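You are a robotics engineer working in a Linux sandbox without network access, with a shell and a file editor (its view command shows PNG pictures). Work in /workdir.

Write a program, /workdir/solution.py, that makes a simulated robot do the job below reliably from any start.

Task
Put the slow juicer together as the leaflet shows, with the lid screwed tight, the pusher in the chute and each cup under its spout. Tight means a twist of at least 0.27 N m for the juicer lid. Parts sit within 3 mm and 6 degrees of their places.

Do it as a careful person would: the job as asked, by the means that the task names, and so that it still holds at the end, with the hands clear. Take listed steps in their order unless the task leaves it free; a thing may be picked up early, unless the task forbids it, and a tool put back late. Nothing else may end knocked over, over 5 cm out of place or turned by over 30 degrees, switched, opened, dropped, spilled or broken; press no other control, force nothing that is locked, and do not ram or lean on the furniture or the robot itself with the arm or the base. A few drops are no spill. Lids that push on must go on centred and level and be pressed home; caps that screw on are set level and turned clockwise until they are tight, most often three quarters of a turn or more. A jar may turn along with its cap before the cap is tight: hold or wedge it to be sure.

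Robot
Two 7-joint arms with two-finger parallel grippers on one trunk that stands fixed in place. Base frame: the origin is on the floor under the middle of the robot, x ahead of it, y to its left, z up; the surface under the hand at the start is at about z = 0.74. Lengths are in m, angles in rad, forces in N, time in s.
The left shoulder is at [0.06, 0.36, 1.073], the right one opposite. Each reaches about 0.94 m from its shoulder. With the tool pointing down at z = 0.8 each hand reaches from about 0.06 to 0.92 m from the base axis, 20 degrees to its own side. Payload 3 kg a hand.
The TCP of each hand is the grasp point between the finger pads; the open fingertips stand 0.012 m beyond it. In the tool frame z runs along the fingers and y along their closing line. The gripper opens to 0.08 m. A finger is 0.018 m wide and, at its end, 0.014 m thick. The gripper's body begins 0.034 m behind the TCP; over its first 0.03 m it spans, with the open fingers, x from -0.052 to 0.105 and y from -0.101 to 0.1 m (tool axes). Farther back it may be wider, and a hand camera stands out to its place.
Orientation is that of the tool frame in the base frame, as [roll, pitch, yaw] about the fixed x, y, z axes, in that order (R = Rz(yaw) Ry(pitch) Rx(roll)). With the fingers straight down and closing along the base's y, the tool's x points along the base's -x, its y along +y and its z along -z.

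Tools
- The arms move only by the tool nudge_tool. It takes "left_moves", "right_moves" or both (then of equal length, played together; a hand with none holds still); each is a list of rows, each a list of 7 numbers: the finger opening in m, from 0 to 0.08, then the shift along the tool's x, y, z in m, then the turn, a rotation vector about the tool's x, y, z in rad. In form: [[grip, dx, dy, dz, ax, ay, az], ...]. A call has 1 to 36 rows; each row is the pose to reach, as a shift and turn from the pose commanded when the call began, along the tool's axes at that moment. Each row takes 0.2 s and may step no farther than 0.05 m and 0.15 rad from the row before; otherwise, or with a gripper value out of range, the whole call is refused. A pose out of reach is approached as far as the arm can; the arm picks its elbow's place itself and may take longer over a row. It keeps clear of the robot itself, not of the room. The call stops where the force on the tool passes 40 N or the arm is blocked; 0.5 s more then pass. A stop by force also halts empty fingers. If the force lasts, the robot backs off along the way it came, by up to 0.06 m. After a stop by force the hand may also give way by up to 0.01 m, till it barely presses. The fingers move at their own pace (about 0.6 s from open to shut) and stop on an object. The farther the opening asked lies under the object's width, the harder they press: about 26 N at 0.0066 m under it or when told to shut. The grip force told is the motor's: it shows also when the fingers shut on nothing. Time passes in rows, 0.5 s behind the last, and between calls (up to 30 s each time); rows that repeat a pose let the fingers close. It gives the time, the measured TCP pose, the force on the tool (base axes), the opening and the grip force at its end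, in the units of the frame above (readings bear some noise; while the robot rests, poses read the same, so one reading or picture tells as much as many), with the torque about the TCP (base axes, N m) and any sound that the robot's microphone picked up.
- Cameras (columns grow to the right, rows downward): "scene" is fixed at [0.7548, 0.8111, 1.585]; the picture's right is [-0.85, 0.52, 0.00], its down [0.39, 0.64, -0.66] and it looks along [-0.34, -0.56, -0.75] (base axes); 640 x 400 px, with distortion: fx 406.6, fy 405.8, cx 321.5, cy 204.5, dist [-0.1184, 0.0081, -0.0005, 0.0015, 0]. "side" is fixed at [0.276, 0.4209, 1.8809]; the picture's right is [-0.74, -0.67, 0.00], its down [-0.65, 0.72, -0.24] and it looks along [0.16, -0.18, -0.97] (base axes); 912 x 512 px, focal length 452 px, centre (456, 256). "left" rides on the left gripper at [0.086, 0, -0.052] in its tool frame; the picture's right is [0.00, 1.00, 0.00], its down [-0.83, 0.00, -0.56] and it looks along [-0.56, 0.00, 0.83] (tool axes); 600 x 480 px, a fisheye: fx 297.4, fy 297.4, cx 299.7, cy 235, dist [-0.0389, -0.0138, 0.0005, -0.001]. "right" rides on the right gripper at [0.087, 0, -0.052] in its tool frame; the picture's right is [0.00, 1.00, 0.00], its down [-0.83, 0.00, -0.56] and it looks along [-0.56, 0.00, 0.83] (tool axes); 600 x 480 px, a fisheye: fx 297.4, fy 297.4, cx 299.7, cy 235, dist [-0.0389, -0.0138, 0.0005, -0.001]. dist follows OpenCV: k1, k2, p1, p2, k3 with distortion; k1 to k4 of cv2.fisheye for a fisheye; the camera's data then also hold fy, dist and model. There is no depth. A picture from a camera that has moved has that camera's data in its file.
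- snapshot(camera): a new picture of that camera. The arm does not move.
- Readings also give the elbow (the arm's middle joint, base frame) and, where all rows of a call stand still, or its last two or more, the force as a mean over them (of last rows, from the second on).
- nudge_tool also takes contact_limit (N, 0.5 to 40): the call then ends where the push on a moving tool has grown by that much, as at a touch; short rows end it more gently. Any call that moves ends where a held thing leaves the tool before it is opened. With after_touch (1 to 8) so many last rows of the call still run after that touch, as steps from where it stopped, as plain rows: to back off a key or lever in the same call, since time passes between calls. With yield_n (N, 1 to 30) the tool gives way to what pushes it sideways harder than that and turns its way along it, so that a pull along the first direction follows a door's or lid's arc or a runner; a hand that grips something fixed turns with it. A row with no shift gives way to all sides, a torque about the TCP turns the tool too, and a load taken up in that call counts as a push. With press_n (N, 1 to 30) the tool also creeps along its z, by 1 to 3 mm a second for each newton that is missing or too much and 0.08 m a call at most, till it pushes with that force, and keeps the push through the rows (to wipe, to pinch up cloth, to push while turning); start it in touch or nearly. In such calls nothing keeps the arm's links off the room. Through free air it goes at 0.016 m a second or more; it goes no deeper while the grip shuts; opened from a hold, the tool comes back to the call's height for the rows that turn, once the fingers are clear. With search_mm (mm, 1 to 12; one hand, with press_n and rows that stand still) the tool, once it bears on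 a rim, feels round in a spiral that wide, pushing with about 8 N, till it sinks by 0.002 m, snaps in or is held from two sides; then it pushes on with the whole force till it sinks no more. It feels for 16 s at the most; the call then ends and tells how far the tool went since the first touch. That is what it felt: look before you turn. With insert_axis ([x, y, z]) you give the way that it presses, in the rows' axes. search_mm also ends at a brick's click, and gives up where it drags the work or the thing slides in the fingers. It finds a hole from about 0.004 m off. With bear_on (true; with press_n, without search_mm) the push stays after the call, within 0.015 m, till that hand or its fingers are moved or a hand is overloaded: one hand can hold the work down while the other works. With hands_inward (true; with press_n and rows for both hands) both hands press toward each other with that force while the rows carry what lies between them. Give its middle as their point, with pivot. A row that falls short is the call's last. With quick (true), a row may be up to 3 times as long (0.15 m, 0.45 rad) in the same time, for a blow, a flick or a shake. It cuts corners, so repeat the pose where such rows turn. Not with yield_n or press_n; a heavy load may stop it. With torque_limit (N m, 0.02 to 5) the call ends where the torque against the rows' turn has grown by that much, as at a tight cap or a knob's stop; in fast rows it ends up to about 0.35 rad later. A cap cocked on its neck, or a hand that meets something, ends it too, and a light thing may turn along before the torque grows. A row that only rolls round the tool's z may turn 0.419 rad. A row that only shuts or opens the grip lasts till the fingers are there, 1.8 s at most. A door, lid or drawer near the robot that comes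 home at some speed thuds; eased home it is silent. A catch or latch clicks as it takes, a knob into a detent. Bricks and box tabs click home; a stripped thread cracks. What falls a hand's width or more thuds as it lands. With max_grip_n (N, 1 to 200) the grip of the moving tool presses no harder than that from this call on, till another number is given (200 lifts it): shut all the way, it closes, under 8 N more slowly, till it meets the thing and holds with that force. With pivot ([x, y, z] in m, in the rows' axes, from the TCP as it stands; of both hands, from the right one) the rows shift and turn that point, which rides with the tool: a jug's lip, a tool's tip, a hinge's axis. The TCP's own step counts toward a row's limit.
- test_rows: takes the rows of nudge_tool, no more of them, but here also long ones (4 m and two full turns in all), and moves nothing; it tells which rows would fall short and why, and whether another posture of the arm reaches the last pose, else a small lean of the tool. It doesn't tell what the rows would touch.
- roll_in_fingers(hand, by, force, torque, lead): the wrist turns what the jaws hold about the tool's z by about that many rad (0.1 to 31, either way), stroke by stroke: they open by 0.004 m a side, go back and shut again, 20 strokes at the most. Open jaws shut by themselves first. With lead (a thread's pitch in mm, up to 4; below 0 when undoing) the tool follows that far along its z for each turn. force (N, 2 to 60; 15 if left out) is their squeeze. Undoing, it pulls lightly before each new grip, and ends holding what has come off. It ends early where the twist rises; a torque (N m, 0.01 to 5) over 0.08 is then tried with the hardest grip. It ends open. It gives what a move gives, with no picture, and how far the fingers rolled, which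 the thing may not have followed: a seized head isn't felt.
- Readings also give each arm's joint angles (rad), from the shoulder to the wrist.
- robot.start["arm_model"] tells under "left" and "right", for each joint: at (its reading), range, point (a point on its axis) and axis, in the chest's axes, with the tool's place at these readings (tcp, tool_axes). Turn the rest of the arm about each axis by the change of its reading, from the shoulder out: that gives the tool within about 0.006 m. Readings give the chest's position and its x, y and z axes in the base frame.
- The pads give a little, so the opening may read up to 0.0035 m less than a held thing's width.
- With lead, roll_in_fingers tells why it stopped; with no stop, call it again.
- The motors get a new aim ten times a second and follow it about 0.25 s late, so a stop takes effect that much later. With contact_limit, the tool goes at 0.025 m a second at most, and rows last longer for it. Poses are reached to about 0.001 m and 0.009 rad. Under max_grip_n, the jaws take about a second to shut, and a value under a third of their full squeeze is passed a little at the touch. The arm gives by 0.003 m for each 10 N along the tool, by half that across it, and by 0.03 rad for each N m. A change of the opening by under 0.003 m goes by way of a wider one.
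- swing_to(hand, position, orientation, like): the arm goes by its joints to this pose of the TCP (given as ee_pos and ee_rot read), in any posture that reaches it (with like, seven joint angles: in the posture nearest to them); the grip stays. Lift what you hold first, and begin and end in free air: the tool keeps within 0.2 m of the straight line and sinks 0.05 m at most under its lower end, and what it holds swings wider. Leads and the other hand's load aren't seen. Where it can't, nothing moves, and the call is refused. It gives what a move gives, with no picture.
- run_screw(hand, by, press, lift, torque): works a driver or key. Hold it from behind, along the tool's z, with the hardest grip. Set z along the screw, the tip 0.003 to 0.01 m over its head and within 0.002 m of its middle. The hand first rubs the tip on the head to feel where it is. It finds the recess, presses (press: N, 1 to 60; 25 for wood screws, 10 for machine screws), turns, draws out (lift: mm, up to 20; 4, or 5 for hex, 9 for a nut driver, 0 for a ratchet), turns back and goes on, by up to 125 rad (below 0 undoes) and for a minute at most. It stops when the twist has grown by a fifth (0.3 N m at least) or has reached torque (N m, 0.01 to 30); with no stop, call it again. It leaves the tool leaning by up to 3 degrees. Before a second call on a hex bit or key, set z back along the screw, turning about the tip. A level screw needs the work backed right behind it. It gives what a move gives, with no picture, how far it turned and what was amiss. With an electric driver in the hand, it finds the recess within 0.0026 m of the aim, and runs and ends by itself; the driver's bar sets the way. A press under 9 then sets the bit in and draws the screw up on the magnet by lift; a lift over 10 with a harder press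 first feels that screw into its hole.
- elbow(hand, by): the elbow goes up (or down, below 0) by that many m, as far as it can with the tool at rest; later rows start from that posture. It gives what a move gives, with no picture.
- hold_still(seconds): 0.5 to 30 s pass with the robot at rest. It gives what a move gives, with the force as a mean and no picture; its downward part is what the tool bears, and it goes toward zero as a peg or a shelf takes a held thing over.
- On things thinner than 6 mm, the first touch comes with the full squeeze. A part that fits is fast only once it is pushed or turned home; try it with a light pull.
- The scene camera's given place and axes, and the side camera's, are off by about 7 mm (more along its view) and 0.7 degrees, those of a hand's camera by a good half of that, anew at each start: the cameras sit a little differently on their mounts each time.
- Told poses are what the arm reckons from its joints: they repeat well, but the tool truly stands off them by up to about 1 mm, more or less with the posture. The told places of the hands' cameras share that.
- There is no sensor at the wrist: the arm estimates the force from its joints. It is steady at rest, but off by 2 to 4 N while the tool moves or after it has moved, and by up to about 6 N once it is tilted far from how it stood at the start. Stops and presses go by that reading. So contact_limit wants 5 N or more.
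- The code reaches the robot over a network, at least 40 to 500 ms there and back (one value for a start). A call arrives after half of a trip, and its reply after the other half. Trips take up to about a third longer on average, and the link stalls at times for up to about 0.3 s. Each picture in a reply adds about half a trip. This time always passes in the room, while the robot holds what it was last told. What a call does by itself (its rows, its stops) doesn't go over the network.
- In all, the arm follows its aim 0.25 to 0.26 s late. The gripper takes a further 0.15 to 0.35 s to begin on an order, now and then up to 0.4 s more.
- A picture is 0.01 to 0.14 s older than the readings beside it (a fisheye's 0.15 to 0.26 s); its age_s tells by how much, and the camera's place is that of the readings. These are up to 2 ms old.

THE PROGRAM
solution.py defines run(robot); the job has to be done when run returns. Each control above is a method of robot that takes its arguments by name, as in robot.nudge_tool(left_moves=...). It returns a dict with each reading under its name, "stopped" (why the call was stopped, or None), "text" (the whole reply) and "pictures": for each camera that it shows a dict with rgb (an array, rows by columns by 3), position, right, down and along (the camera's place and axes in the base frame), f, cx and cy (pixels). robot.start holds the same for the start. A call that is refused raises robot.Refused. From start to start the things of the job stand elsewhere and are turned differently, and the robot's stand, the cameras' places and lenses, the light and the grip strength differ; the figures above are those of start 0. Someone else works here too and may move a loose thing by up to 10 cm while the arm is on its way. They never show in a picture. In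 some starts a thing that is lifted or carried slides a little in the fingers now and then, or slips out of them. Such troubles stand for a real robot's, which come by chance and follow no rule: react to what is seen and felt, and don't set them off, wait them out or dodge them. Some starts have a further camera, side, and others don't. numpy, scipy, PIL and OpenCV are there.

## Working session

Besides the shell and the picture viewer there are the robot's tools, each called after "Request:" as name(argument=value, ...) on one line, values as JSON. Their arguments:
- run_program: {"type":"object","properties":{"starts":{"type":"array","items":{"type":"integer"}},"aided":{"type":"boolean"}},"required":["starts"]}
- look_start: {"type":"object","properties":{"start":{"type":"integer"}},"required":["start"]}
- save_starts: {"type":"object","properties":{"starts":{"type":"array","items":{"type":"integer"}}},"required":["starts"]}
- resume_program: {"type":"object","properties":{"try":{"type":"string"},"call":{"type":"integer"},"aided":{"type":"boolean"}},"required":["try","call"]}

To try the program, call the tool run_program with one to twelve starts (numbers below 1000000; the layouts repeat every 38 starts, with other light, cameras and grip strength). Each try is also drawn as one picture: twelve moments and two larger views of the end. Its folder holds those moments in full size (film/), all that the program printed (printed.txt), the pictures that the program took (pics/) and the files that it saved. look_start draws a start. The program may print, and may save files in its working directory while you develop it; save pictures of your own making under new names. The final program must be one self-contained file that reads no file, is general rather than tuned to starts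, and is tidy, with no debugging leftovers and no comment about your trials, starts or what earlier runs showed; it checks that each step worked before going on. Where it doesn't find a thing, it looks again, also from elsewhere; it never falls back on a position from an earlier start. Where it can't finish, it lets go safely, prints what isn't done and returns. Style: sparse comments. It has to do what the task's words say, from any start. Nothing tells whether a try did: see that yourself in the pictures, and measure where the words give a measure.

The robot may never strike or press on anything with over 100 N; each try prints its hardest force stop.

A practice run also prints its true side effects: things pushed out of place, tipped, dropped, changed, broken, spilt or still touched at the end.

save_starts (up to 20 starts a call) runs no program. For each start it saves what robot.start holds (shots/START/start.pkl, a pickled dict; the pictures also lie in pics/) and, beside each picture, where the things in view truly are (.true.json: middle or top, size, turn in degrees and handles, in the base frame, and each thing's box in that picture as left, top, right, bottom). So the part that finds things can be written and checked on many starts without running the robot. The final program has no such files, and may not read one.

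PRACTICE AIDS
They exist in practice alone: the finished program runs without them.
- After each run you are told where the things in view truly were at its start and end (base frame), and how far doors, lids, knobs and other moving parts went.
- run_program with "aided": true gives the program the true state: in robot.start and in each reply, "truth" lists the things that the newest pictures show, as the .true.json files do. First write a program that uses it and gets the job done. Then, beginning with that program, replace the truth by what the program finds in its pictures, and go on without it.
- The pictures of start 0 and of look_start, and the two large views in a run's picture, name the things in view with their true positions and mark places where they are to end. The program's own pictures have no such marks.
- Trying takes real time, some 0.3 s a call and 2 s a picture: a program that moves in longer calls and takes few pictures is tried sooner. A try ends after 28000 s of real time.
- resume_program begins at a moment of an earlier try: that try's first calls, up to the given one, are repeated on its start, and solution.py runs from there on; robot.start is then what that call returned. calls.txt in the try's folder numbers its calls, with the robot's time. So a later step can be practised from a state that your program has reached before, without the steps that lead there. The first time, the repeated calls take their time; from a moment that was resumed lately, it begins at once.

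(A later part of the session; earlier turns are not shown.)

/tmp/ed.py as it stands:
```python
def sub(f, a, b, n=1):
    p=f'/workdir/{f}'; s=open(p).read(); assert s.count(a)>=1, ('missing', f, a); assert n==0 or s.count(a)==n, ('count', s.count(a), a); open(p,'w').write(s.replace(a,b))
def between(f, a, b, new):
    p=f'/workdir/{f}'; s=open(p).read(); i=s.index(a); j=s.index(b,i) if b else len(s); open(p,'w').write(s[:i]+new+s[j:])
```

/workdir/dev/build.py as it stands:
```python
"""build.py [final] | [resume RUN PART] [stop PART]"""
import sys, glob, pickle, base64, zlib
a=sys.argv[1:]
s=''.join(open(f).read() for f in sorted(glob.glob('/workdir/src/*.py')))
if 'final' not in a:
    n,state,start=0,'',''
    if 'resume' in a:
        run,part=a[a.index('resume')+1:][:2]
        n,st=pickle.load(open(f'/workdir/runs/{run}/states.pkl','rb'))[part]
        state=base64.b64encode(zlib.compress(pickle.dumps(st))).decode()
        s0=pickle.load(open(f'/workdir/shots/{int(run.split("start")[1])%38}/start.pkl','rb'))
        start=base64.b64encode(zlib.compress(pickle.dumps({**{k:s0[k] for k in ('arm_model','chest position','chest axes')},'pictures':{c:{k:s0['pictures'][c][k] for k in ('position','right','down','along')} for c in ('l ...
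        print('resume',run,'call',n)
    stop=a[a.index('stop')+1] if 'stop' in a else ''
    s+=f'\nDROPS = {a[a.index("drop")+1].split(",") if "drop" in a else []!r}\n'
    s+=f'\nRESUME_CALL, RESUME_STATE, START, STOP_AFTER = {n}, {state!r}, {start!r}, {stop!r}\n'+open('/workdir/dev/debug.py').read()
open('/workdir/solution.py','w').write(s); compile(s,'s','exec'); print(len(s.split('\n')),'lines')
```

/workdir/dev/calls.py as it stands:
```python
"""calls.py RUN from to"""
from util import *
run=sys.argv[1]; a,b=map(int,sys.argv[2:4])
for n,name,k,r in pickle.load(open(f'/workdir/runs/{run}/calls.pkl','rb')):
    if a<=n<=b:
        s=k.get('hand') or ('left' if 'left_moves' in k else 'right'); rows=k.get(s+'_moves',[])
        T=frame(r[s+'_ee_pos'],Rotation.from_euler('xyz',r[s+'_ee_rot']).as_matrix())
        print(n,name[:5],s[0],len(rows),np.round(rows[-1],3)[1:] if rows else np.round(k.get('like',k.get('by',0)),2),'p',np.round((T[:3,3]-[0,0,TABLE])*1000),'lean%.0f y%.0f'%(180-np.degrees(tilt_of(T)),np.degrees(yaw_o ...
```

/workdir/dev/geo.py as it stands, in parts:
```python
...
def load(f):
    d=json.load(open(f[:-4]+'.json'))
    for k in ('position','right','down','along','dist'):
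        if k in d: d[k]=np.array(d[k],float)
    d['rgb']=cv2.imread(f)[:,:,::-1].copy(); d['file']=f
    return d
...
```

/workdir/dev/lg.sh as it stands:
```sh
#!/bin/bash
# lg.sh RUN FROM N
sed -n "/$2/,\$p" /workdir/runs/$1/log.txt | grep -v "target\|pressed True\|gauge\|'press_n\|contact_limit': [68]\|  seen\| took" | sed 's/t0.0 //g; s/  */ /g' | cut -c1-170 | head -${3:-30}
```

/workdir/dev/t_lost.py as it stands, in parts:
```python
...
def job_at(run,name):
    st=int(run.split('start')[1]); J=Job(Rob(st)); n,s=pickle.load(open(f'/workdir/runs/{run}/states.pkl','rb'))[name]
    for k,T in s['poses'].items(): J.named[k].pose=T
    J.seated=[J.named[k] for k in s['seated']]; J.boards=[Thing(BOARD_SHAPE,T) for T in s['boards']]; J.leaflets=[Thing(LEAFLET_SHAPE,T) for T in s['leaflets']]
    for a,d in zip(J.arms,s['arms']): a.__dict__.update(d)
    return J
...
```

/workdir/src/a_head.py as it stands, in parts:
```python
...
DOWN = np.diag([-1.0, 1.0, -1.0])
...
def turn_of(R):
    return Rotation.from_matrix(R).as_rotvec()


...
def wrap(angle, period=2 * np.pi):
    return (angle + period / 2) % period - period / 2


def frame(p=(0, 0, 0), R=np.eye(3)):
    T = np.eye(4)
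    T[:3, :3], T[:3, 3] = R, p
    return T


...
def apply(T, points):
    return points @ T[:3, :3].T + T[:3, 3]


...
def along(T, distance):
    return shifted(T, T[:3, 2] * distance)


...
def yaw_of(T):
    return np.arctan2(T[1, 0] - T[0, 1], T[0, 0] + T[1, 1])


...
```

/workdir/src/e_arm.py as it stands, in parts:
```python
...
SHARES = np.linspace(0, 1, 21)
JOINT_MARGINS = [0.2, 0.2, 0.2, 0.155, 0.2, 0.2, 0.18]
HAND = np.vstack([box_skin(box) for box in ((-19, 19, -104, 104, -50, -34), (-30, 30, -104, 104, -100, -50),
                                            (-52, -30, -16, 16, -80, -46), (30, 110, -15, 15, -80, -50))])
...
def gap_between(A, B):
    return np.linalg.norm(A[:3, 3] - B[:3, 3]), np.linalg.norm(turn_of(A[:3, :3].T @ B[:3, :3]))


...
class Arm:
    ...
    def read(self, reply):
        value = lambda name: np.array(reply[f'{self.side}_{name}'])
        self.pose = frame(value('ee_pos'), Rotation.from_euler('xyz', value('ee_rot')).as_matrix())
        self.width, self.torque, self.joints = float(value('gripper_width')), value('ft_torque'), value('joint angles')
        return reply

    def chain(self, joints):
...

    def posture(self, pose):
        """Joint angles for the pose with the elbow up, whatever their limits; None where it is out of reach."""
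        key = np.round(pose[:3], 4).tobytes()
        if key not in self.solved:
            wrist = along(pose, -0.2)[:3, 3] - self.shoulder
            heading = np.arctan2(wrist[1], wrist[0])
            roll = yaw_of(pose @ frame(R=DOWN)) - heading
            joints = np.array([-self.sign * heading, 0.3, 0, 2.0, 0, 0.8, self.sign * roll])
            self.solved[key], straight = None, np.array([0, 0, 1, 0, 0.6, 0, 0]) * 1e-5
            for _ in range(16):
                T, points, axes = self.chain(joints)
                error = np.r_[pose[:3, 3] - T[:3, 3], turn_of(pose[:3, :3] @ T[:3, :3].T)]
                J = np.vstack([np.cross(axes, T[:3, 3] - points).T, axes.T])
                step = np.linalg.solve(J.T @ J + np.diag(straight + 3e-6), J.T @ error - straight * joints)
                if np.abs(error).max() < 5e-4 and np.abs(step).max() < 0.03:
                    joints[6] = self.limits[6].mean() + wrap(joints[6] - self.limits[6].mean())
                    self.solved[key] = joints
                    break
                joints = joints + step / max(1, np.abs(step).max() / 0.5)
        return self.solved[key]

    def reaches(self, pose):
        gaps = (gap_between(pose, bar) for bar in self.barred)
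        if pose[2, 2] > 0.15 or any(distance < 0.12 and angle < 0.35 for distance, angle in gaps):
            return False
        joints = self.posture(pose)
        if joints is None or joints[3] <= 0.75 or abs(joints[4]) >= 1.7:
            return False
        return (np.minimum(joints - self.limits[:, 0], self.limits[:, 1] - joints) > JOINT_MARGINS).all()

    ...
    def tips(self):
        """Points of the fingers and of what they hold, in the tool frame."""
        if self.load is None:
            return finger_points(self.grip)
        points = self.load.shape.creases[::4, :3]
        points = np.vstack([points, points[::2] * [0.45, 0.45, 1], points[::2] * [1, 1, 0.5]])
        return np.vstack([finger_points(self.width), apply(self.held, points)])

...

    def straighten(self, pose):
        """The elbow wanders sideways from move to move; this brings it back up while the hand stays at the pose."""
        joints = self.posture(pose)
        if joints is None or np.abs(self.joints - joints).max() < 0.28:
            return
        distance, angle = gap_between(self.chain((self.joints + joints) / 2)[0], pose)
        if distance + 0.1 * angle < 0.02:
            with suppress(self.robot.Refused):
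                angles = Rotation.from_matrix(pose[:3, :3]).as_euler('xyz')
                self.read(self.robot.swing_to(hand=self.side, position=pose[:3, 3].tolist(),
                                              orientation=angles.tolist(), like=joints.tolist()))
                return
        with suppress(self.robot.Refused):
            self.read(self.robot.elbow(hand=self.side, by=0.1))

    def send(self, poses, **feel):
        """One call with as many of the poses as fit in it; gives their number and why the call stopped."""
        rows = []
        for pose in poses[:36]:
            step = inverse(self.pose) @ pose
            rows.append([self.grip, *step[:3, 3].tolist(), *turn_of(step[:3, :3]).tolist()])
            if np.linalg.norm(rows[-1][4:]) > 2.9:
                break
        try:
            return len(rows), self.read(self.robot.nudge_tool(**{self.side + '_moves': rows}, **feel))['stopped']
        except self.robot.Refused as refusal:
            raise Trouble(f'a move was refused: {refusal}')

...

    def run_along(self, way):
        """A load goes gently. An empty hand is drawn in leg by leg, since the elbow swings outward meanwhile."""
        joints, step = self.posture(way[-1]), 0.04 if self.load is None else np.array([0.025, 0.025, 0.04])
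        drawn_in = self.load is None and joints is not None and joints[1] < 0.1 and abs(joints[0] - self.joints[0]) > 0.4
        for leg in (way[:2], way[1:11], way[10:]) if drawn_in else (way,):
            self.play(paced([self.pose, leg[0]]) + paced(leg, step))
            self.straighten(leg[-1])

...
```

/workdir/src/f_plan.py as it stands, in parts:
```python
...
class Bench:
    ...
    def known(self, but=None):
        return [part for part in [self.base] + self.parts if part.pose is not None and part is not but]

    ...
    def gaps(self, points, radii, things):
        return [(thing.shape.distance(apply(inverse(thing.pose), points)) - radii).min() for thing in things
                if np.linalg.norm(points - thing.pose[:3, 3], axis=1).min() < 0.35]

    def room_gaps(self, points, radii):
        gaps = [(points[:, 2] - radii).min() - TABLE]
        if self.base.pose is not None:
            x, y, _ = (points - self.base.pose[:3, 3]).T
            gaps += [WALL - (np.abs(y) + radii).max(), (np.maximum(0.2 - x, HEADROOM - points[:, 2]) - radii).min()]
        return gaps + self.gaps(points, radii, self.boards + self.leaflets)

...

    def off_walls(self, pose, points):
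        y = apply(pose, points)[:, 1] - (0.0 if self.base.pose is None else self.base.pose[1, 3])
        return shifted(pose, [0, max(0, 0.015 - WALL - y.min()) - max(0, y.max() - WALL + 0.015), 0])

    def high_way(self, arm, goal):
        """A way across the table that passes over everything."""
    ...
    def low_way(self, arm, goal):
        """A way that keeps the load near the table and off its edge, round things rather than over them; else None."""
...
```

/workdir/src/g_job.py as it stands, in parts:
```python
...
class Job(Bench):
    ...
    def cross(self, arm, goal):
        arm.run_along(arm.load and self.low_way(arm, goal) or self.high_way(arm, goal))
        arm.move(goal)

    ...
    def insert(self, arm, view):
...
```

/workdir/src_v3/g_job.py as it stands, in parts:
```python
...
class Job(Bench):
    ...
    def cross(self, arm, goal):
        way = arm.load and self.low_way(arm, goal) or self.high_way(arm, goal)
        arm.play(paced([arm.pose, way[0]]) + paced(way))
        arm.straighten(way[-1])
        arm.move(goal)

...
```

```bash
cd /workdir && sed -n '/===== auger/,$p' runs/021_start27/log.txt | grep -v "target\|'press_n\|contact_limit': [68]" | sed 's/  */ /g' | cut -c1-200 | head -30; echo; dev/lg.sh 021_start22 "===== pulp" 14
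```

```text
329 571 ===== auger
341 593 refresh auger True p[ 487.2 -461.7 22. ] t83.0 y-41
341 593 seen auger p[ 487.2 -461.7 22. ] t83.0 y-47 merit [0.5, 0.49]
341 593 plan ('1.5', 'right', 'p[ 500. -538. 31.] lean0 y-80', 'RELAY p[336.5 9.8 20.9] t83.0 y-147', 'p[260. 10. 30.] lean0 y180')
347 616 took auger p[ 488.3 -462.1 22. ] t83.0 y-47 pre 0.56 w 17.1 q [-0.4 0.43 0.01 2.44 0. 0.27 1.01]
350 627 . {} z60.6 F [-1.7, 0.8, 0.1] T [-0.13, -0.19, 0.01] w 0.0 stopped in row 12 (right hand): the held thing left the tool
350 627 TROUBLE in carry the auger slipped out of the fingers sup 0.56
353 631 . elbow [-0.86 0.22 1.79 2.67 -0.43 0.56 -1.44] z152.8 F [-1.5, -1.2, -0.1] T [-0.01, -0.06, -0.01] w 0.08 
355 636 . elbow [-1.1 0.19 2.03 2.7 -0.32 0.56 -0.39] z157.5 F [-1.1, 0.6, 0.6] T [-0.14, -0.21, -0.01] w 0.08 
357 640 . elbow [-1.32 0.19 2.25 2.72 -0.3 0.56 0.86] z163.8 F [-1.7, -0.3, -0.4] T [-0.08, -0.14, 0.02] w 0.08 
361 644 . elbow [-1.35 0.19 2.27 2.72 -0.27 0.56 0.78] z163.7 F [-0.6, -1.3, 0.1] T [0.06, -0.09, -0.02] w 0.08 
363 647 . elbow [-1.87 0.14 2.78 2.73 -0.09 0.54 0.07] z163.6 F [-1.4, -0.6, -0.5] T [0.15, -0.24, -0.09] w 0.08 
365 651 . elbow [-1.53 0.17 2.38 2.72 -0.23 0.56 -0.48] z163.7 F [-2.1, 0.7, 0.4] T [-0.22, -0.32, 0.06] w 0.08 
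367 652 refresh auger True p[315.7 69.2 21.7] t82.0 y0
369 655 . elbow [-1.57 0.23 2.36 2.7 -0.27 0.62 -0.44] z182.4 F [-0.7, 0.1, -0.7] T [-0.17, -0.18, 0.03] w 0.08 
371 660 . elbow [-2.33 0.53 2.69 2.49 -0.24 1.15 -0.24] z353.1 F [-1.0, -0.8, 0.2] T [0.06, -0.15, 0.05] w 0.08 
372 661 . {} z405.5 F [-1.4, -0.4, -0.9] T [0.04, -0.21, -0.07] w 0.08 stopped in row 7 (right hand): the arm was blocked
373 663 TROUBLE in inspect the right arm was held up: stopped in row 7 (right hand): the arm was blocked; the commanded pose is now the measured one sup 0.66
375 665 . elbow [-2.38 0.55 2.72 2.48 -0.23 1.18 -0.24] z361.8 F [-1.3, -0.4, 1.3] T [-0.05, -0.1, 0.11] w 0.08 
376 668 . {} z418.4 F [-1.4, -1.4, 1.2] T [0.09, -0.22, -0.13] w 0.08 stopped in row 7 (right hand): the arm was blocked
377 670 TROUBLE in inspect the right arm was held up: stopped in row 7 (right hand): the arm was blocked; the commanded pose is now the measured one sup 0.66
379 672 . elbow [-2.41 0.56 2.73 2.47 -0.23 1.2 -0.24] z369.8 F [-1.8, -0.7, 0.2] T [0.03, -0.19, -0.03] w 0.08 
380 674 . {} z412.5 F [-1.7, -1.7, 0.1] T [0.15, -0.2, 0.04] w 0.08 stopped in row 6 (right hand): the arm was blocked (forearm on something outside)
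381 676 TROUBLE in inspect the right arm was held up: stopped in row 6 (right hand): the arm was blocked (forearm on something outside); the commanded pose is now the measured one sup 0.66
383 678 . elbow [-2.36 0.6 2.67 2.46 -0.28 1.24 -0.18] z378.8 F [-0.8, -1.5, 0.3] T [0.16, -0.19, -0.02] w 0.08 
384 680 . {} z412.8 F [-1.1, -0.4, 0.7] T [0.08, -0.14, -0.01] w 0.08 stopped in row 6 (right hand): the arm was blocked (forearm on something outside)
385 682 TROUBLE in inspect the right arm was held up: stopped in row 6 (right hand): the arm was blocked (forearm on something outside); the commanded pose is now the measured one sup 0.66
387 684 . elbow [-2.4 0.61 2.69 2.45 -0.27 1.26 -0.18] z387.1 F [-1.4, -0.3, -1.4] T [0.13, -0.08, -0.03] w 0.08 
388 687 . {} z412.9 F [-1.8, -0.7, 0.7] T [0.05, -0.14, 0.05] w 0.08 stopped in row 6 (right hand): the arm was blocked (forearm on something outside)
389 688 TROUBLE in inspect the right arm was held up: stopped in row 6 (right hand): the arm was blocked (forearm on something outside); the commanded pose is now the measured one sup 0.66

131 234 ===== pulp cup
142 256 refresh pulp cup True p[ 308.2 -418.1 5.1] t14.1 y-2
142 256 plan ('8.1', 'left', 'p[ 291. -420. 75.] lean10 y32', 'seat', 'p[ 516. -193. 80.] lean21 y-108')
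145 271 . left hand out of reach, approached as far as the arm can: row 27 (row 27: the arm would meet the other arm; short by 0.016 m and 0.017 rad)
146 273 TROUBLE in take the left arm was held up: out of reach sup 0.63
160 300 refresh pulp cup True p[ 309. -417.8 2.3] t14.0 y-1
160 300 refresh pusher True p[ 485.7 -546.8 18.8] t90.2 y-3
160 300 plan ('5.6', 'right', 'p[ 292. -420. 73.] lean38 y0', 'RELAY p[ 346.1 -219.9 0. ] y-44', 'p[ 346. -220. 72.] lean52 y-44')
171 327 put_down
186 351 refresh pulp cup True p[ 347.3 -220. -0.2] y-53
186 351 refresh lid False p[ 578.1 -325.6 10.6] y8
186 351 plan ('1.9', 'right', 'p[ 347. -220. 71.] lean10 y-143', 'seat', 'p[ 516. -193. 79.] lean10 y90')
204 387 sits True p[ 517.2 -194.9 8.9] t0.9 y-180 off seat [ 0.8 -2.8 0.9] s0 0.83 max 0.83 k0
204 387 ===== bowl
```

View /workdir/runs/021_start27/film.png

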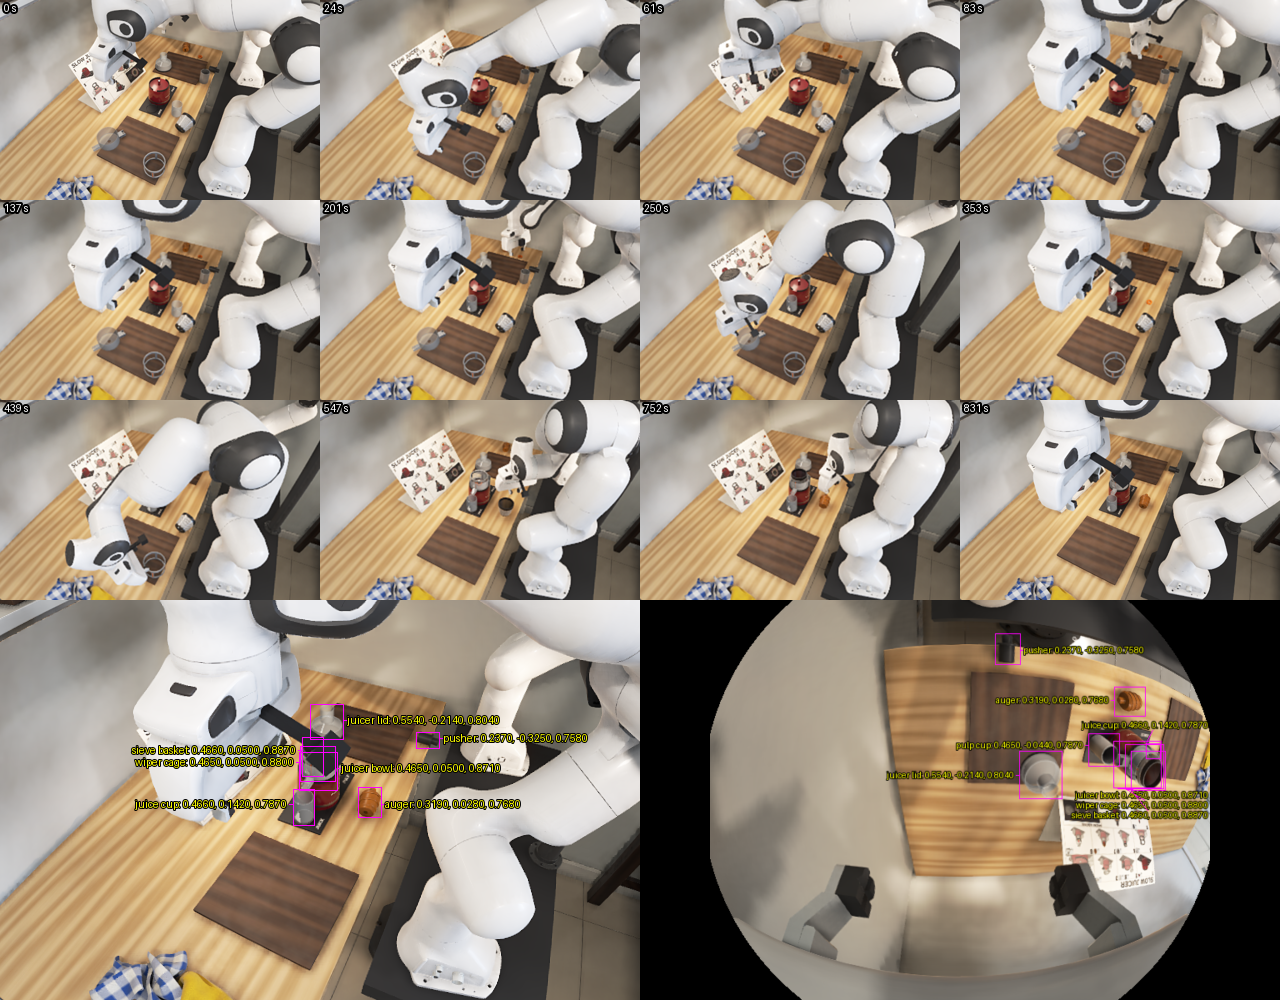

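```bash
cd /workdir/dev && python3 calls.py 021_start27 347 372 | cut -c1-190; cat > /tmp/t_sw.py <<'EOF'
import sys; sys.path.insert(0,'/workdir/dev')
from t_lost import *
run='021_start27'; J=job_at(run,'auger')
for n,name,k,r in pickle.load(open(f'/workdir/runs/{run}/calls.pkl','rb')):
    if name=='elbow' and n<378:
        arm=J.arms[k['hand']=='right']; arm.read(r); q=arm.posture(arm.pose)
        dev=[arm.chain(arm.joints+t*(q-arm.joints))[0] for t in (0.25,0.5,0.75)]
        print(n,np.round(q,2),[np.round((T[:3,3]-arm.pose[:3,3])*1000) for T in dev],np.round(gap_between(dev[1],arm.pose)[1],2))
print(arm.limits)
EOF
python3 /tmp/t_sw.py; cd ..; grep -c "\. elbow" runs/019*/log.txt runs/02*/log.txt | grep -v ":0"
```

```text
347 nudge r 2 [0. 0. 0. 0. 0. 0.] p [ 502. -537.   31.] lean0 y-80 q [-0.4   0.43  0.01  2.44  0.    0.27  1.01] el [ 0.25 -0.44  1.33] 
348 nudge r 3 [ 0.     0.    -0.018  0.     0.     0.   ] p [ 502. -537.   49.] lean1 y-80 q [-0.4   0.38  0.02  2.45  0.01  0.32  1.  ] el [ 0.24 -0.43  1.34] 
349 nudge r 27 [ 0.409 -0.076 -0.012  0.02  -0.004 -3.019] p [ 359. -147.   66.] lean0 y93 q [-0.24  0.21  0.71  2.78 -0.61  0.24 -0.56] el [ 0.2  -0.34  1.37] 
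350 nudge r 13 [-0.161  0.092  0.004  0.004  0.003 -1.526] p [280. -12.  61.] lean1 y165 q [-0.04  0.42  0.88  2.6  -0.91  0.42 -1.22] el [ 0.24 -0.3   1.34] stopped in row 12 (right hand)
351 nudge r 2 [0. 0. 0. 0. 0. 0.] p [281. -12.  61.] lean1 y165 q [-0.04  0.42  0.88  2.6  -0.91  0.42 -1.21] el [ 0.24 -0.3   1.34] 
352 nudge r 7 [ 0.001  0.001 -0.092  0.    -0.     0.127] p [281. -13. 153.] lean0 y157 q [-0.79  0.29  1.72  2.66 -0.54  0.6  -1.36] el [ 0.17 -0.36  1.38] 
353 elbow r 0 0.1 p [281. -13. 153.] lean0 y157 q [-0.86  0.22  1.79  2.67 -0.43  0.56 -1.44] el [ 0.15 -0.35  1.38] 
354 nudge r 13 [ 0.005  0.007 -0.005 -0.001  0.     1.148] p [283. -22. 157.] lean0 y92 q [-1.1   0.19  2.04  2.7  -0.32  0.56 -0.38] el [ 0.14 -0.35  1.39] 
355 elbow r 0 0.1 p [283. -22. 157.] lean0 y92 q [-1.1   0.19  2.03  2.7  -0.32  0.56 -0.39] el [ 0.14 -0.35  1.39] 
356 nudge r 14 [ 0.009 -0.001 -0.006 -0.002 -0.005  1.273] p [284. -30. 164.] lean0 y19 q [-1.32  0.19  2.25  2.72 -0.3   0.56  0.86] el [ 0.13 -0.35  1.39] 
357 elbow r 0 0.1 p [284. -30. 164.] lean0 y19 q [-1.32  0.19  2.25  2.72 -0.3   0.56  0.86] el [ 0.13 -0.35  1.39] 
358 nudge r 2 [ 0.    -0.001  0.    -0.004  0.005  0.002] p [284. -31. 164.] lean0 y19 q [-1.32  0.2   2.24  2.72 -0.29  0.56  0.85] el [ 0.12 -0.36  1.39] 
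360 nudge r 3 [-0.001 -0.001 -0.     0.    -0.    -0.06 ] p [286. -32. 164.] lean0 y22 q [-1.35  0.19  2.27  2.72 -0.28  0.56  0.78] el [ 0.12 -0.36  1.39] 
361 elbow r 0 0.1 p [286. -32. 164.] lean0 y22 q [-1.35  0.19  2.27  2.72 -0.27  0.56  0.78] el [ 0.12 -0.35  1.39] 
362 nudge r 8 [-0.009 -0.013  0.     0.002 -0.001 -0.538] p [298. -41. 164.] lean0 y53 q [-1.29  0.22  2.16  2.72 -0.35  0.57  0.25] el [ 0.13 -0.37  1.39] 
363 elbow r 0 0.1 p [298. -42. 164.] lean0 y53 q [-1.87  0.14  2.78  2.73 -0.09  0.54  0.07] el [ 0.1  -0.34  1.4 ] 
364 nudge r 9 [-0.    -0.018 -0.     0.     0.004 -0.605] p [313. -52. 164.] lean0 y88 q [-1.53  0.17  2.38  2.72 -0.23  0.56 -0.48] el [ 0.12 -0.35  1.39] 
365 elbow r 0 0.1 p [313. -52. 164.] lean0 y88 q [-1.53  0.17  2.38  2.72 -0.23  0.56 -0.48] el [ 0.12 -0.35  1.39] 
366 nudge r 2 [ 0.     0.     0.    -0.002 -0.005  0.002] p [313. -52. 164.] lean0 y88 q [-1.53  0.17  2.37  2.72 -0.22  0.56 -0.49] el [ 0.12 -0.35  1.39] 
368 nudge r 3 [ 0.01  -0.021 -0.019  0.    -0.     0.076] p [334. -63. 183.] lean0 y83 q [-1.57  0.23  2.36  2.7  -0.27  0.62 -0.44] el [ 0.12 -0.37  1.39] 
369 elbow r 0 0.1 p [334. -63. 182.] lean0 y83 q [-1.57  0.23  2.36  2.7  -0.27  0.62 -0.44] el [ 0.12 -0.37  1.39] 
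370 nudge r 11 [ 0.159 -0.125 -0.171  0.003  0.002  0.687] p [ 438. -236.  353.] lean0 y44 q [-2.04  0.63  2.45  2.48 -0.41  1.21 -0.1 ] el [ 0.04 -0.5   1.37] 
371 elbow r 0 0.1 p [ 438. -236.  353.] lean0 y44 q [-2.33  0.53  2.69  2.49 -0.24  1.15 -0.24] el [ 0.02 -0.46  1.38] 
372 nudge r 12 [ 0.213 -0.065 -0.187  0.002 -0.001  0.767] p [ 432. -303.  406.] lean0 y31 q [-2.21  0.74  2.53  2.42 -0.4   1.37 -0.01] el [ 0.   -0.52  1.35] stopped in row 7 (right hand):
runs/019_start43/log.txt:1
runs/019_start45/log.txt:2
runs/019_start48/log.txt:1
runs/019_start52/log.txt:1
runs/020_start44/log.txt:1
runs/020_start54/log.txt:1
runs/020_start55/log.txt:1
runs/020_start57/log.txt:6
runs/021_start20/log.txt:1
runs/021_start23/log.txt:1
runs/021_start27/log.txt:24Traceback (most recent call last):
  File "/tmp/t_sw.py", line 3, in <module>
    run='021_start27'; J=job_at(run,'auger')
                         ~~~~~~^^^^^^^^^^^^^
  File "/workdir/dev/t_lost.py", line 8, in job_at
    st=int(run.split('start')[1]); J=Job(Rob(st)); n,s=pickle.load(open(f'/workdir/runs/{run}/states.pkl','rb'))[name]
                                         ~~~^^^^
  File "/workdir/dev/t_lost.py", line 6, in __init__
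    def __init__(s,st): s.start=pickle.load(open(f'/workdir/shots/{st%38}/start.pkl','rb'))
                                            ~~~~^^^^^^^^^^^^^^^^^^^^^^^^^^^^^^^^^^^^^^^^^^
FileNotFoundError: [Errno 2] No such file or directory: '/workdir/shots/27/start.pkl'
```

```bash
cd /workdir/dev && sed -i "s#shots/{st%38}/start.pkl#shots/{st%38%20}/start.pkl#" t_lost.py && sed -i 's#split("start")\[1\])%38}#split("start")[1])%38%20}#' build.py && python3 /tmp/t_sw.py; cat t_way.py | head -30; cd ..; grep -h "\. elbow\|REFUSED" runs/019*/log.txt runs/020*/log.txt runs/021_start2[0-6]/log.txt | sed 's/  */ /g' | cut -c1-100
```

```text
353 [ 1.   -0.06  0.    2.69 -0.01  0.52 -1.74] [array([-10., -14., -35.]), array([ -7., -22., -44.]), array([  0., -16., -28.])] 0.12
355 [ 0.99 -0.09  0.    2.7  -0.    0.53 -0.61] [array([-11., -14., -36.]), array([ -7., -23., -45.]), array([  1., -17., -28.])] 0.13
357 [ 0.97 -0.13  0.    2.73 -0.01  0.54  0.65] [array([-15., -16., -43.]), array([-10., -27., -54.]), array([  1., -21., -34.])] 0.15
361 [ 0.97 -0.13 -0.    2.73  0.    0.54  0.58] [array([-15., -16., -43.]), array([-10., -27., -54.]), array([  1., -21., -34.])] 0.15
363 [ 0.93 -0.13 -0.    2.73  0.    0.54  0.  ] [array([-15., -10., -37.]), array([-12., -23., -51.]), array([ -0., -19., -32.])] 0.13
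365 [ 0.88 -0.13  0.    2.72 -0.01  0.55 -0.64] [array([-15., -13., -40.]), array([-11., -24., -51.]), array([ -1., -19., -32.])] 0.14
369 [ 0.83 -0.17 -0.    2.7   0.01  0.6  -0.64] [array([-20., -15., -54.]), array([-16., -30., -69.]), array([ -2., -24., -43.])] 0.19
371 [ 0.32 -0.48 -0.    2.5   0.    1.13 -0.45] [array([ -25.,   15., -139.]), array([ -34.,  -16., -186.]), array([  -5.,  -25., -116.])] 0.5
375 [ 0.29 -0.49  0.    2.49 -0.    1.15 -0.44] [array([ -23.,   17., -143.]), array([ -32.,  -14., -192.]), array([  -4.,  -25., -119.])] 0.51
[[-2.862  2.862]
 [-1.728  1.728]
 [-2.862  2.862]
 [ 0.105  3.037]
 [-2.862  2.862]
 [-0.576  3.124]
 [-3.648  2.077]]
from t_plan import *
for st in map(int,sys.argv[1:]):
    J=world(st); print(st,end=': '); t0=time.time()
    for p in J.parts:
        if p.pose is None: p.pose=frame([5,5,0])
    for p in J.parts:
        if p.pose[0,3]<4:
            P=J.plan(p,p.pose); arm=P.pick.arm; arm.pose=raised(p.pose@P.pick.grip,0.018); arm.load=p; arm.held=inverse(P.pick.grip); arm.width=P.pick.width
            goal=shifted(P.goal@P.pick.grip,p.lead if P.seats else UP*0.025); t1=time.time()
            w=J.low_way(arm,goal)
            if w is None: print(p.name[:5],'NONE',end=' | ')
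            else:
                rows=paced([arm.pose,w[0]])+paced(w,np.array([.025,.025,.04])); z=[(T@arm.held)[2,3]-TABLE for T in rows]
                G=np.array([gap_between(a,b) for a,b in zip([arm.pose]+rows,rows)]).max(0); assert G[0]<0.048 and G[1]<0.145,G
                print(p.name[:5],''.join(str(min(9,int(v/0.03))) for v in z),'%.1fs'%(time.time()-t1),end=' | ')
            arm.load=None
        p.pose=J.seat_of(p); J.seated.append(p)
    print(flush=True)
 73 144 . elbow [ 0.96 0.5 0.15 1.86 -0.1 0.79 -0.65] z151.5 F [0.6, -1.1, 0.4] T [-0.01, 0.06, 0.11
121 210 . elbow [ 0.72 0.74 0.63 1.63 -0.51 0.95 -0.39] z150.1 F [-0.1, 1.1, 0.2] T [0.02, 0.03, 0.1
129 225 . elbow [ 0.71 0.65 0.34 1.47 -0.23 1.05 -3.3 ] z209.9 F [0.4, 1.1, -1.4] T [-0.01, -0.05, 0
188 364 . elbow [ 0.8 0.7 0.53 1.64 -0.36 0.93 1.41] z149.5 F [-0.4, -0.6, -1.4] T [0.0, 0.02, 0.0] 
268 507 . elbow [ 0.06 0.47 0.53 1.5 -0.25 1.24 -3.16] z325.3 F [0.3, 1.0, -1.6] T [-0.26, 0.21, 0.2
307 529 . elbow [ 0.79 0.84 0.16 1.41 1.47 0.4 -1.93] z166.9 F [0.9, 1.1, -7.4] T [1.08, -0.27, -0.0
240 415 . elbow [ 0.95 0.64 0.22 1.63 -0.16 0.89 -0.49] z154.5 F [-0.7, 0.1, -1.8] T [0.08, -0.04, -
163 260 . elbow [-0.04 0.35 0.62 2.04 -0.27 0.82 -1.79] z199.3 F [-0.6, 0.5, -0.4] T [0.13, -0.15, -
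 4 6 . elbow [-0.01 -0.3 0.71 2.26 0.22 1.12 0.56] z351.9 F [1.1, 1.5, -0.9] T [-0.27, 0.05, 0.2] w 
325 618 . elbow [ 0.7 0.63 0.43 1.73 -0.04 1.68 0.3 ] z155.3 F [-1.0, 0.5, -0.2] T [-0.06, -0.29, 0.
333 634 . elbow [ 0.55 0.87 0.38 1.48 0.15 1.62 -2.16] z100.7 F [-1.0, -0.6, 0.0] T [0.07, -0.4, -0.
386 738 . elbow [ 0.45 0.22 0.75 2.4 -1.25 0.75 -0.95] z154.8 F [0.6, 1.5, -0.1] T [0.08, -0.17, -0.
394 754 . elbow [ 0.42 0.62 0.38 1.93 0.65 1.23 -2.46] z112.9 F [-0.2, -0.1, -0.8] T [0.01, -0.3, 0.
626 1219 REFUSED swing_to it found no way there; nothing moved
627 1220 . elbow [ 0.92 0.87 0.43 1.28 -0.12 1.08 1.43] z156.1 F [1.2, 1.8, -3.0] T [-0.45, 0.28, 0.
174 304 . elbow [ 0.95 0.4 0.19 2.03 -0.12 0.73 1.15] z152.7 F [0.5, 0.1, 1.2] T [0.06, 0.05, 0.11] 
170 292 . elbow [ 0.78 0.61 0.53 1.78 -0.39 0.86 -1.67] z152.3 F [1.8, 1.1, -0.1] T [-0.03, 0.43, -0
```

```bash
cd /workdir && cat > /tmp/e5.py <<'EOF'
exec(open('/tmp/ed.py').read())
between('src/e_arm.py', '    def posture(', '    def reaches(', '''    def solve(self, pose, joints, wanted, pull):
        """Joint angles for the pose, each drawn toward the wanted one by its pull, and whether they meet the pose."""
        for _ in range(16):
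            T, points, axes = self.chain(joints)
            error = np.r_[pose[:3, 3] - T[:3, 3], turn_of(pose[:3, :3] @ T[:3, :3].T)]
            J = np.vstack([np.cross(axes, T[:3, 3] - points).T, axes.T])
            step = np.linalg.solve(J.T @ J + np.diag(pull + 3e-6), J.T @ error + pull * (wanted - joints))
            if np.abs(error).max() < 5e-4 and np.abs(step).max() < 0.03:
                return joints, True
            joints = joints + step / max(1, np.abs(step).max() / 0.5)
        return joints, False

    def posture(self, pose):
        """Joint angles for the pose with the elbow up, whatever their limits; None where it is out of reach."""
        key = np.round(pose[:3], 4).tobytes()
        if key not in self.solved:
            wrist = along(pose, -0.2)[:3, 3] - self.shoulder
            heading = np.arctan2(wrist[1], wrist[0])
            roll = yaw_of(pose @ frame(R=DOWN)) - heading
            guess = np.array([-self.sign * heading, 0.3, 0, 2.0, 0, 0.8, self.sign * roll])
            joints, met = self.solve(pose, guess, 0.0, np.array([0, 0, 1, 0, 0.6, 0, 0]) * 1e-5)
            joints[6] = self.limits[6].mean() + wrap(joints[6] - self.limits[6].mean())
            self.solved[key] = joints if met else None
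        return self.solved[key]

''')
between('src/e_arm.py', '    def straighten(', '    def send(', '''    def unwinding(self, pose, joints):
        """Postures from the present one to these joint angles, with the hand kept near the pose."""
        stages = np.linspace(self.joints, joints, 2 + int(np.abs(joints - self.joints)[:3].max() / 0.7))
        stages[1:-1] = [self.solve(pose, stage, stage, SHOULDER)[0] for stage in stages[1:-1]] or stages[1:-1]
        return stages

    def straighten(self, pose, clear):
        """The elbow wanders sideways from move to move; this brings it back up where the hand stays clear meanwhile."""
        joints = self.posture(pose)
        if joints is None or np.abs(self.joints - joints).max() < 0.28:
            return
        stages = self.unwinding(pose, joints)
        passed = [self.chain(stage)[0] for stage in [*stages[1:-1], *(stages[1:] + stages[:-1]) / 2]]
        if all(np.dot(gap_between(there, pose), [1, 0.1]) < 0.02 or clear(there) for there in passed):
            with suppress(self.robot.Refused):
                for stage in stages[1:-1]:
                    self.swing(self.chain(stage)[0], stage)
                return self.swing(pose, joints)
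        with suppress(self.robot.Refused):
            self.read(self.robot.elbow(hand=self.side, by=0.1))

    def swing(self, pose, joints):
        angles = Rotation.from_matrix(pose[:3, :3]).as_euler('xyz').tolist()
        self.read(self.robot.swing_to(hand=self.side, position=pose[:3, 3].tolist(), orientation=angles, like=joints.tolist()))

''')
sub('src/e_arm.py', "JOINT_MARGINS =", "SHOULDER = np.array([1.0, 1.0, 1.0, 0, 0, 0, 0])\nJOINT_MARGINS =")
sub('src/e_arm.py', "def run_along(self, way):", "def run_along(self, way, clear):")
sub('src/e_arm.py', "self.straighten(leg[-1])", "self.straighten(leg[-1], clear)")
sub('src/f_plan.py', "    def off_walls(", '''    def is_clear(self, arm, pose):
        points = apply(pose, np.vstack([HAND, arm.tips()]))
        return min(self.room_gaps(points, 0.0) + self.gaps(points, 0.0, self.known(arm.load))) > 0.015

    def off_walls(''')
sub('src/g_job.py', "        arm.run_along(arm.load and self.low_way(arm, goal) or self.high_way(arm, goal))\n", '''        way = arm.load and self.low_way(arm, goal) or self.high_way(arm, goal)
        arm.run_along(way, lambda pose: self.is_clear(arm, pose))
''')
EOF
python3 /tmp/e5.py; cat > /tmp/t_sw.py <<'EOF'
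import sys; sys.path.insert(0,'/workdir/dev')
from t_lost import *
run='021_start27'; J=job_at(run,'auger')
for n,name,k,r in pickle.load(open(f'/workdir/runs/{run}/calls.pkl','rb')):
    if name=='elbow' and n<376:
        arm=J.arms[k['hand']=='right']; arm.read(r); q=arm.posture(arm.pose); S=arm.unwinding(arm.pose,q)
        dev=[arm.chain(s)[0] for a,b in zip(S,S[1:]) for s in ((a+b)/2,b)]
        print(n,' '.join('%s%s'%(np.round((T[:3,3]-arm.pose[:3,3])*1000).astype(int),'' if J.is_clear(arm,T) else 'X') for T in dev[:-1]),max(gap_between(T,arm.pose)[1] for T in dev).round(2))
EOF
cd dev; python3 /tmp/t_sw.py | sed 's/  */ /g'
```

```text
353 [ 2 6 -17] [ 10 14 -22] [ 10 9 -26] [ 12 9 -18] [ 8 3 -10] 0.02
355 [ 2 7 -17] [ 10 14 -22] [ 11 9 -26] [ 13 9 -18] [ 9 3 -10] 0.02
357 [ 2 8 -14] [ 9 16 -22] [ 10 15 -30] [ 16 16 -28] [ 15 10 -26] [ 14 8 -16] [ 9 3 -8] 0.02
361 [ 2 8 -14] [ 9 16 -22] [ 11 14 -30] [ 16 16 -28] [ 16 10 -26] [ 14 8 -16] [ 9 3 -8] 0.02
363 [ 2 9 -9] [ 7 15 -18] [ 8 14 -27] [ 15 16 -26] [ 14 9 -24] [ 13 7 -15] [ 9 2 -7] 0.02
365 [ 3 8 -12] [ 10 14 -20] [ 11 13 -28] [ 17 14 -27] [ 15 8 -24] [ 14 6 -15] [ 8 2 -7] 0.02
369 [ 5 10 -16] [ 15 19 -27] [ 17 18 -38] [ 24 20 -35] [ 21 12 -32] [ 18 9 -19] [11 3 -9] 0.02
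371 [ 47 17 -21] [ 94 27 -40] [108 40 -67] [127 51 -51] [ 99 42 -56] [ 71 38 -30] [36 16 -9] 0.07
375 [ 49 15 -20] [ 99 24 -39] [114 38 -66] [135 49 -48] [104 42 -55] [ 75 38 -30] [38 17 -8] 0.08
```

```bash
cd /workdir && cat > /tmp/e6.py <<'EOF'
exec(open('/tmp/ed.py').read())
sub('src/e_arm.py', '''        stages[1:-1] = [self.solve(pose, stage, stage, SHOULDER)[0] for stage in stages[1:-1]] or stages[1:-1]
        return stages
''', '''        return np.array([self.joints, *(self.solve(pose, stage, stage, SHOULDER)[0] for stage in stages[1:-1]), joints])
''')
sub('src/e_arm.py', '''        drawn_in = self.load is None and joints is not None and joints[1] < 0.1 and abs(joints[0] - self.joints[0]) > 0.4
        for leg in (way[:2], way[1:11], way[10:]) if drawn_in else (way,):
''', '''        drawn_in = joints is not None and joints[1] < 0.1 and abs(joints[0] - self.joints[0]) > 0.4
        in_legs = self.load is None and (drawn_in or abs(self.joints[2]) > 0.8)
        for leg in (way[:2], way[1:11], way[10:]) if in_legs else (way,):
''')
sub('src/e_arm.py', '''        angles = Rotation.from_matrix(pose[:3, :3]).as_euler('xyz').tolist()
        self.read(self.robot.swing_to(hand=self.side, position=pose[:3, 3].tolist(), orientation=angles, like=joints.tolist()))
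''', '''        place, angles = pose[:3, 3].tolist(), Rotation.from_matrix(pose[:3, :3]).as_euler('xyz').tolist()
        self.read(self.robot.swing_to(hand=self.side, position=place, orientation=angles, like=joints.tolist()))
''')
EOF
python3 /tmp/e6.py; python3 dev/build.py; cat > dev/t_wind.py <<'EOF'
"""largest |q3| and lowest wall gap of the elbow per run"""
from util import *
for run in sorted(glob.glob(f'/workdir/runs/{sys.argv[1]}*')):
    C=pickle.load(open(run+'/calls.pkl','rb')); by=pickle.load(open(run+'/states.pkl','rb'))['juice cup'][1]['poses']['base'][1,3]
    q=[(max(abs(r[s+'_joint angles'][2]) for s in ('left','right')),n) for n,_,_,r in C]; e=[(r['right_elbow'][1]-by+0.68,n) for n,_,_,r in C]
    print(run.split('/')[-1],'q3 %.2f@%d'%max(q),'elbow-wall %.3f@%d'%min(e),'swings',sum(c[1]=='swing_to' for c in C),'elbows',sum(c[1]=='elbow' for c in C))
EOF
cd dev; python3 t_wind.py 019; python3 t_wind.py 021
```

```text
1751 lines
019_start18 q3 0.80@280 elbow-wall 0.269@167 swings 25 elbows 0
019_start38 q3 0.48@176 elbow-wall 0.146@3 swings 23 elbows 0
019_start40 q3 0.58@323 elbow-wall 0.263@246 swings 20 elbows 0
019_start41 q3 0.66@70 elbow-wall 0.190@238 swings 22 elbows 0
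019_start42 q3 0.75@304 elbow-wall 0.301@130 swings 30 elbows 0
019_start43 q3 0.68@286 elbow-wall 0.231@68 swings 19 elbows 1
019_start45 q3 0.99@128 elbow-wall 0.352@112 swings 30 elbows 2
019_start46 q3 0.55@284 elbow-wall 0.259@149 swings 20 elbows 0
019_start48 q3 0.69@159 elbow-wall 0.239@116 swings 29 elbows 1
019_start50 q3 0.89@408 elbow-wall 0.208@88 swings 30 elbows 0
019_start52 q3 0.69@267 elbow-wall 0.247@93 swings 10 elbows 1
019_start53 q3 0.61@368 elbow-wall 0.135@322 swings 25 elbows 0
021_start20 q3 0.70@173 elbow-wall 0.250@325 swings 21 elbows 1
021_start21 q3 0.63@154 elbow-wall 0.273@178 swings 33 elbows 0
021_start22 q3 0.55@451 elbow-wall 0.304@433 swings 36 elbows 0
021_start23 q3 0.61@169 elbow-wall 0.258@252 swings 32 elbows 1
021_start24 q3 0.50@134 elbow-wall 0.248@308 swings 20 elbows 0
021_start25 q3 0.46@168 elbow-wall 0.271@165 swings 18 elbows 0
021_start26 q3 0.63@327 elbow-wall 0.269@116 swings 22 elbows 0
021_start27 q3 2.84@451 elbow-wall 0.112@372 swings 38 elbows 24
```

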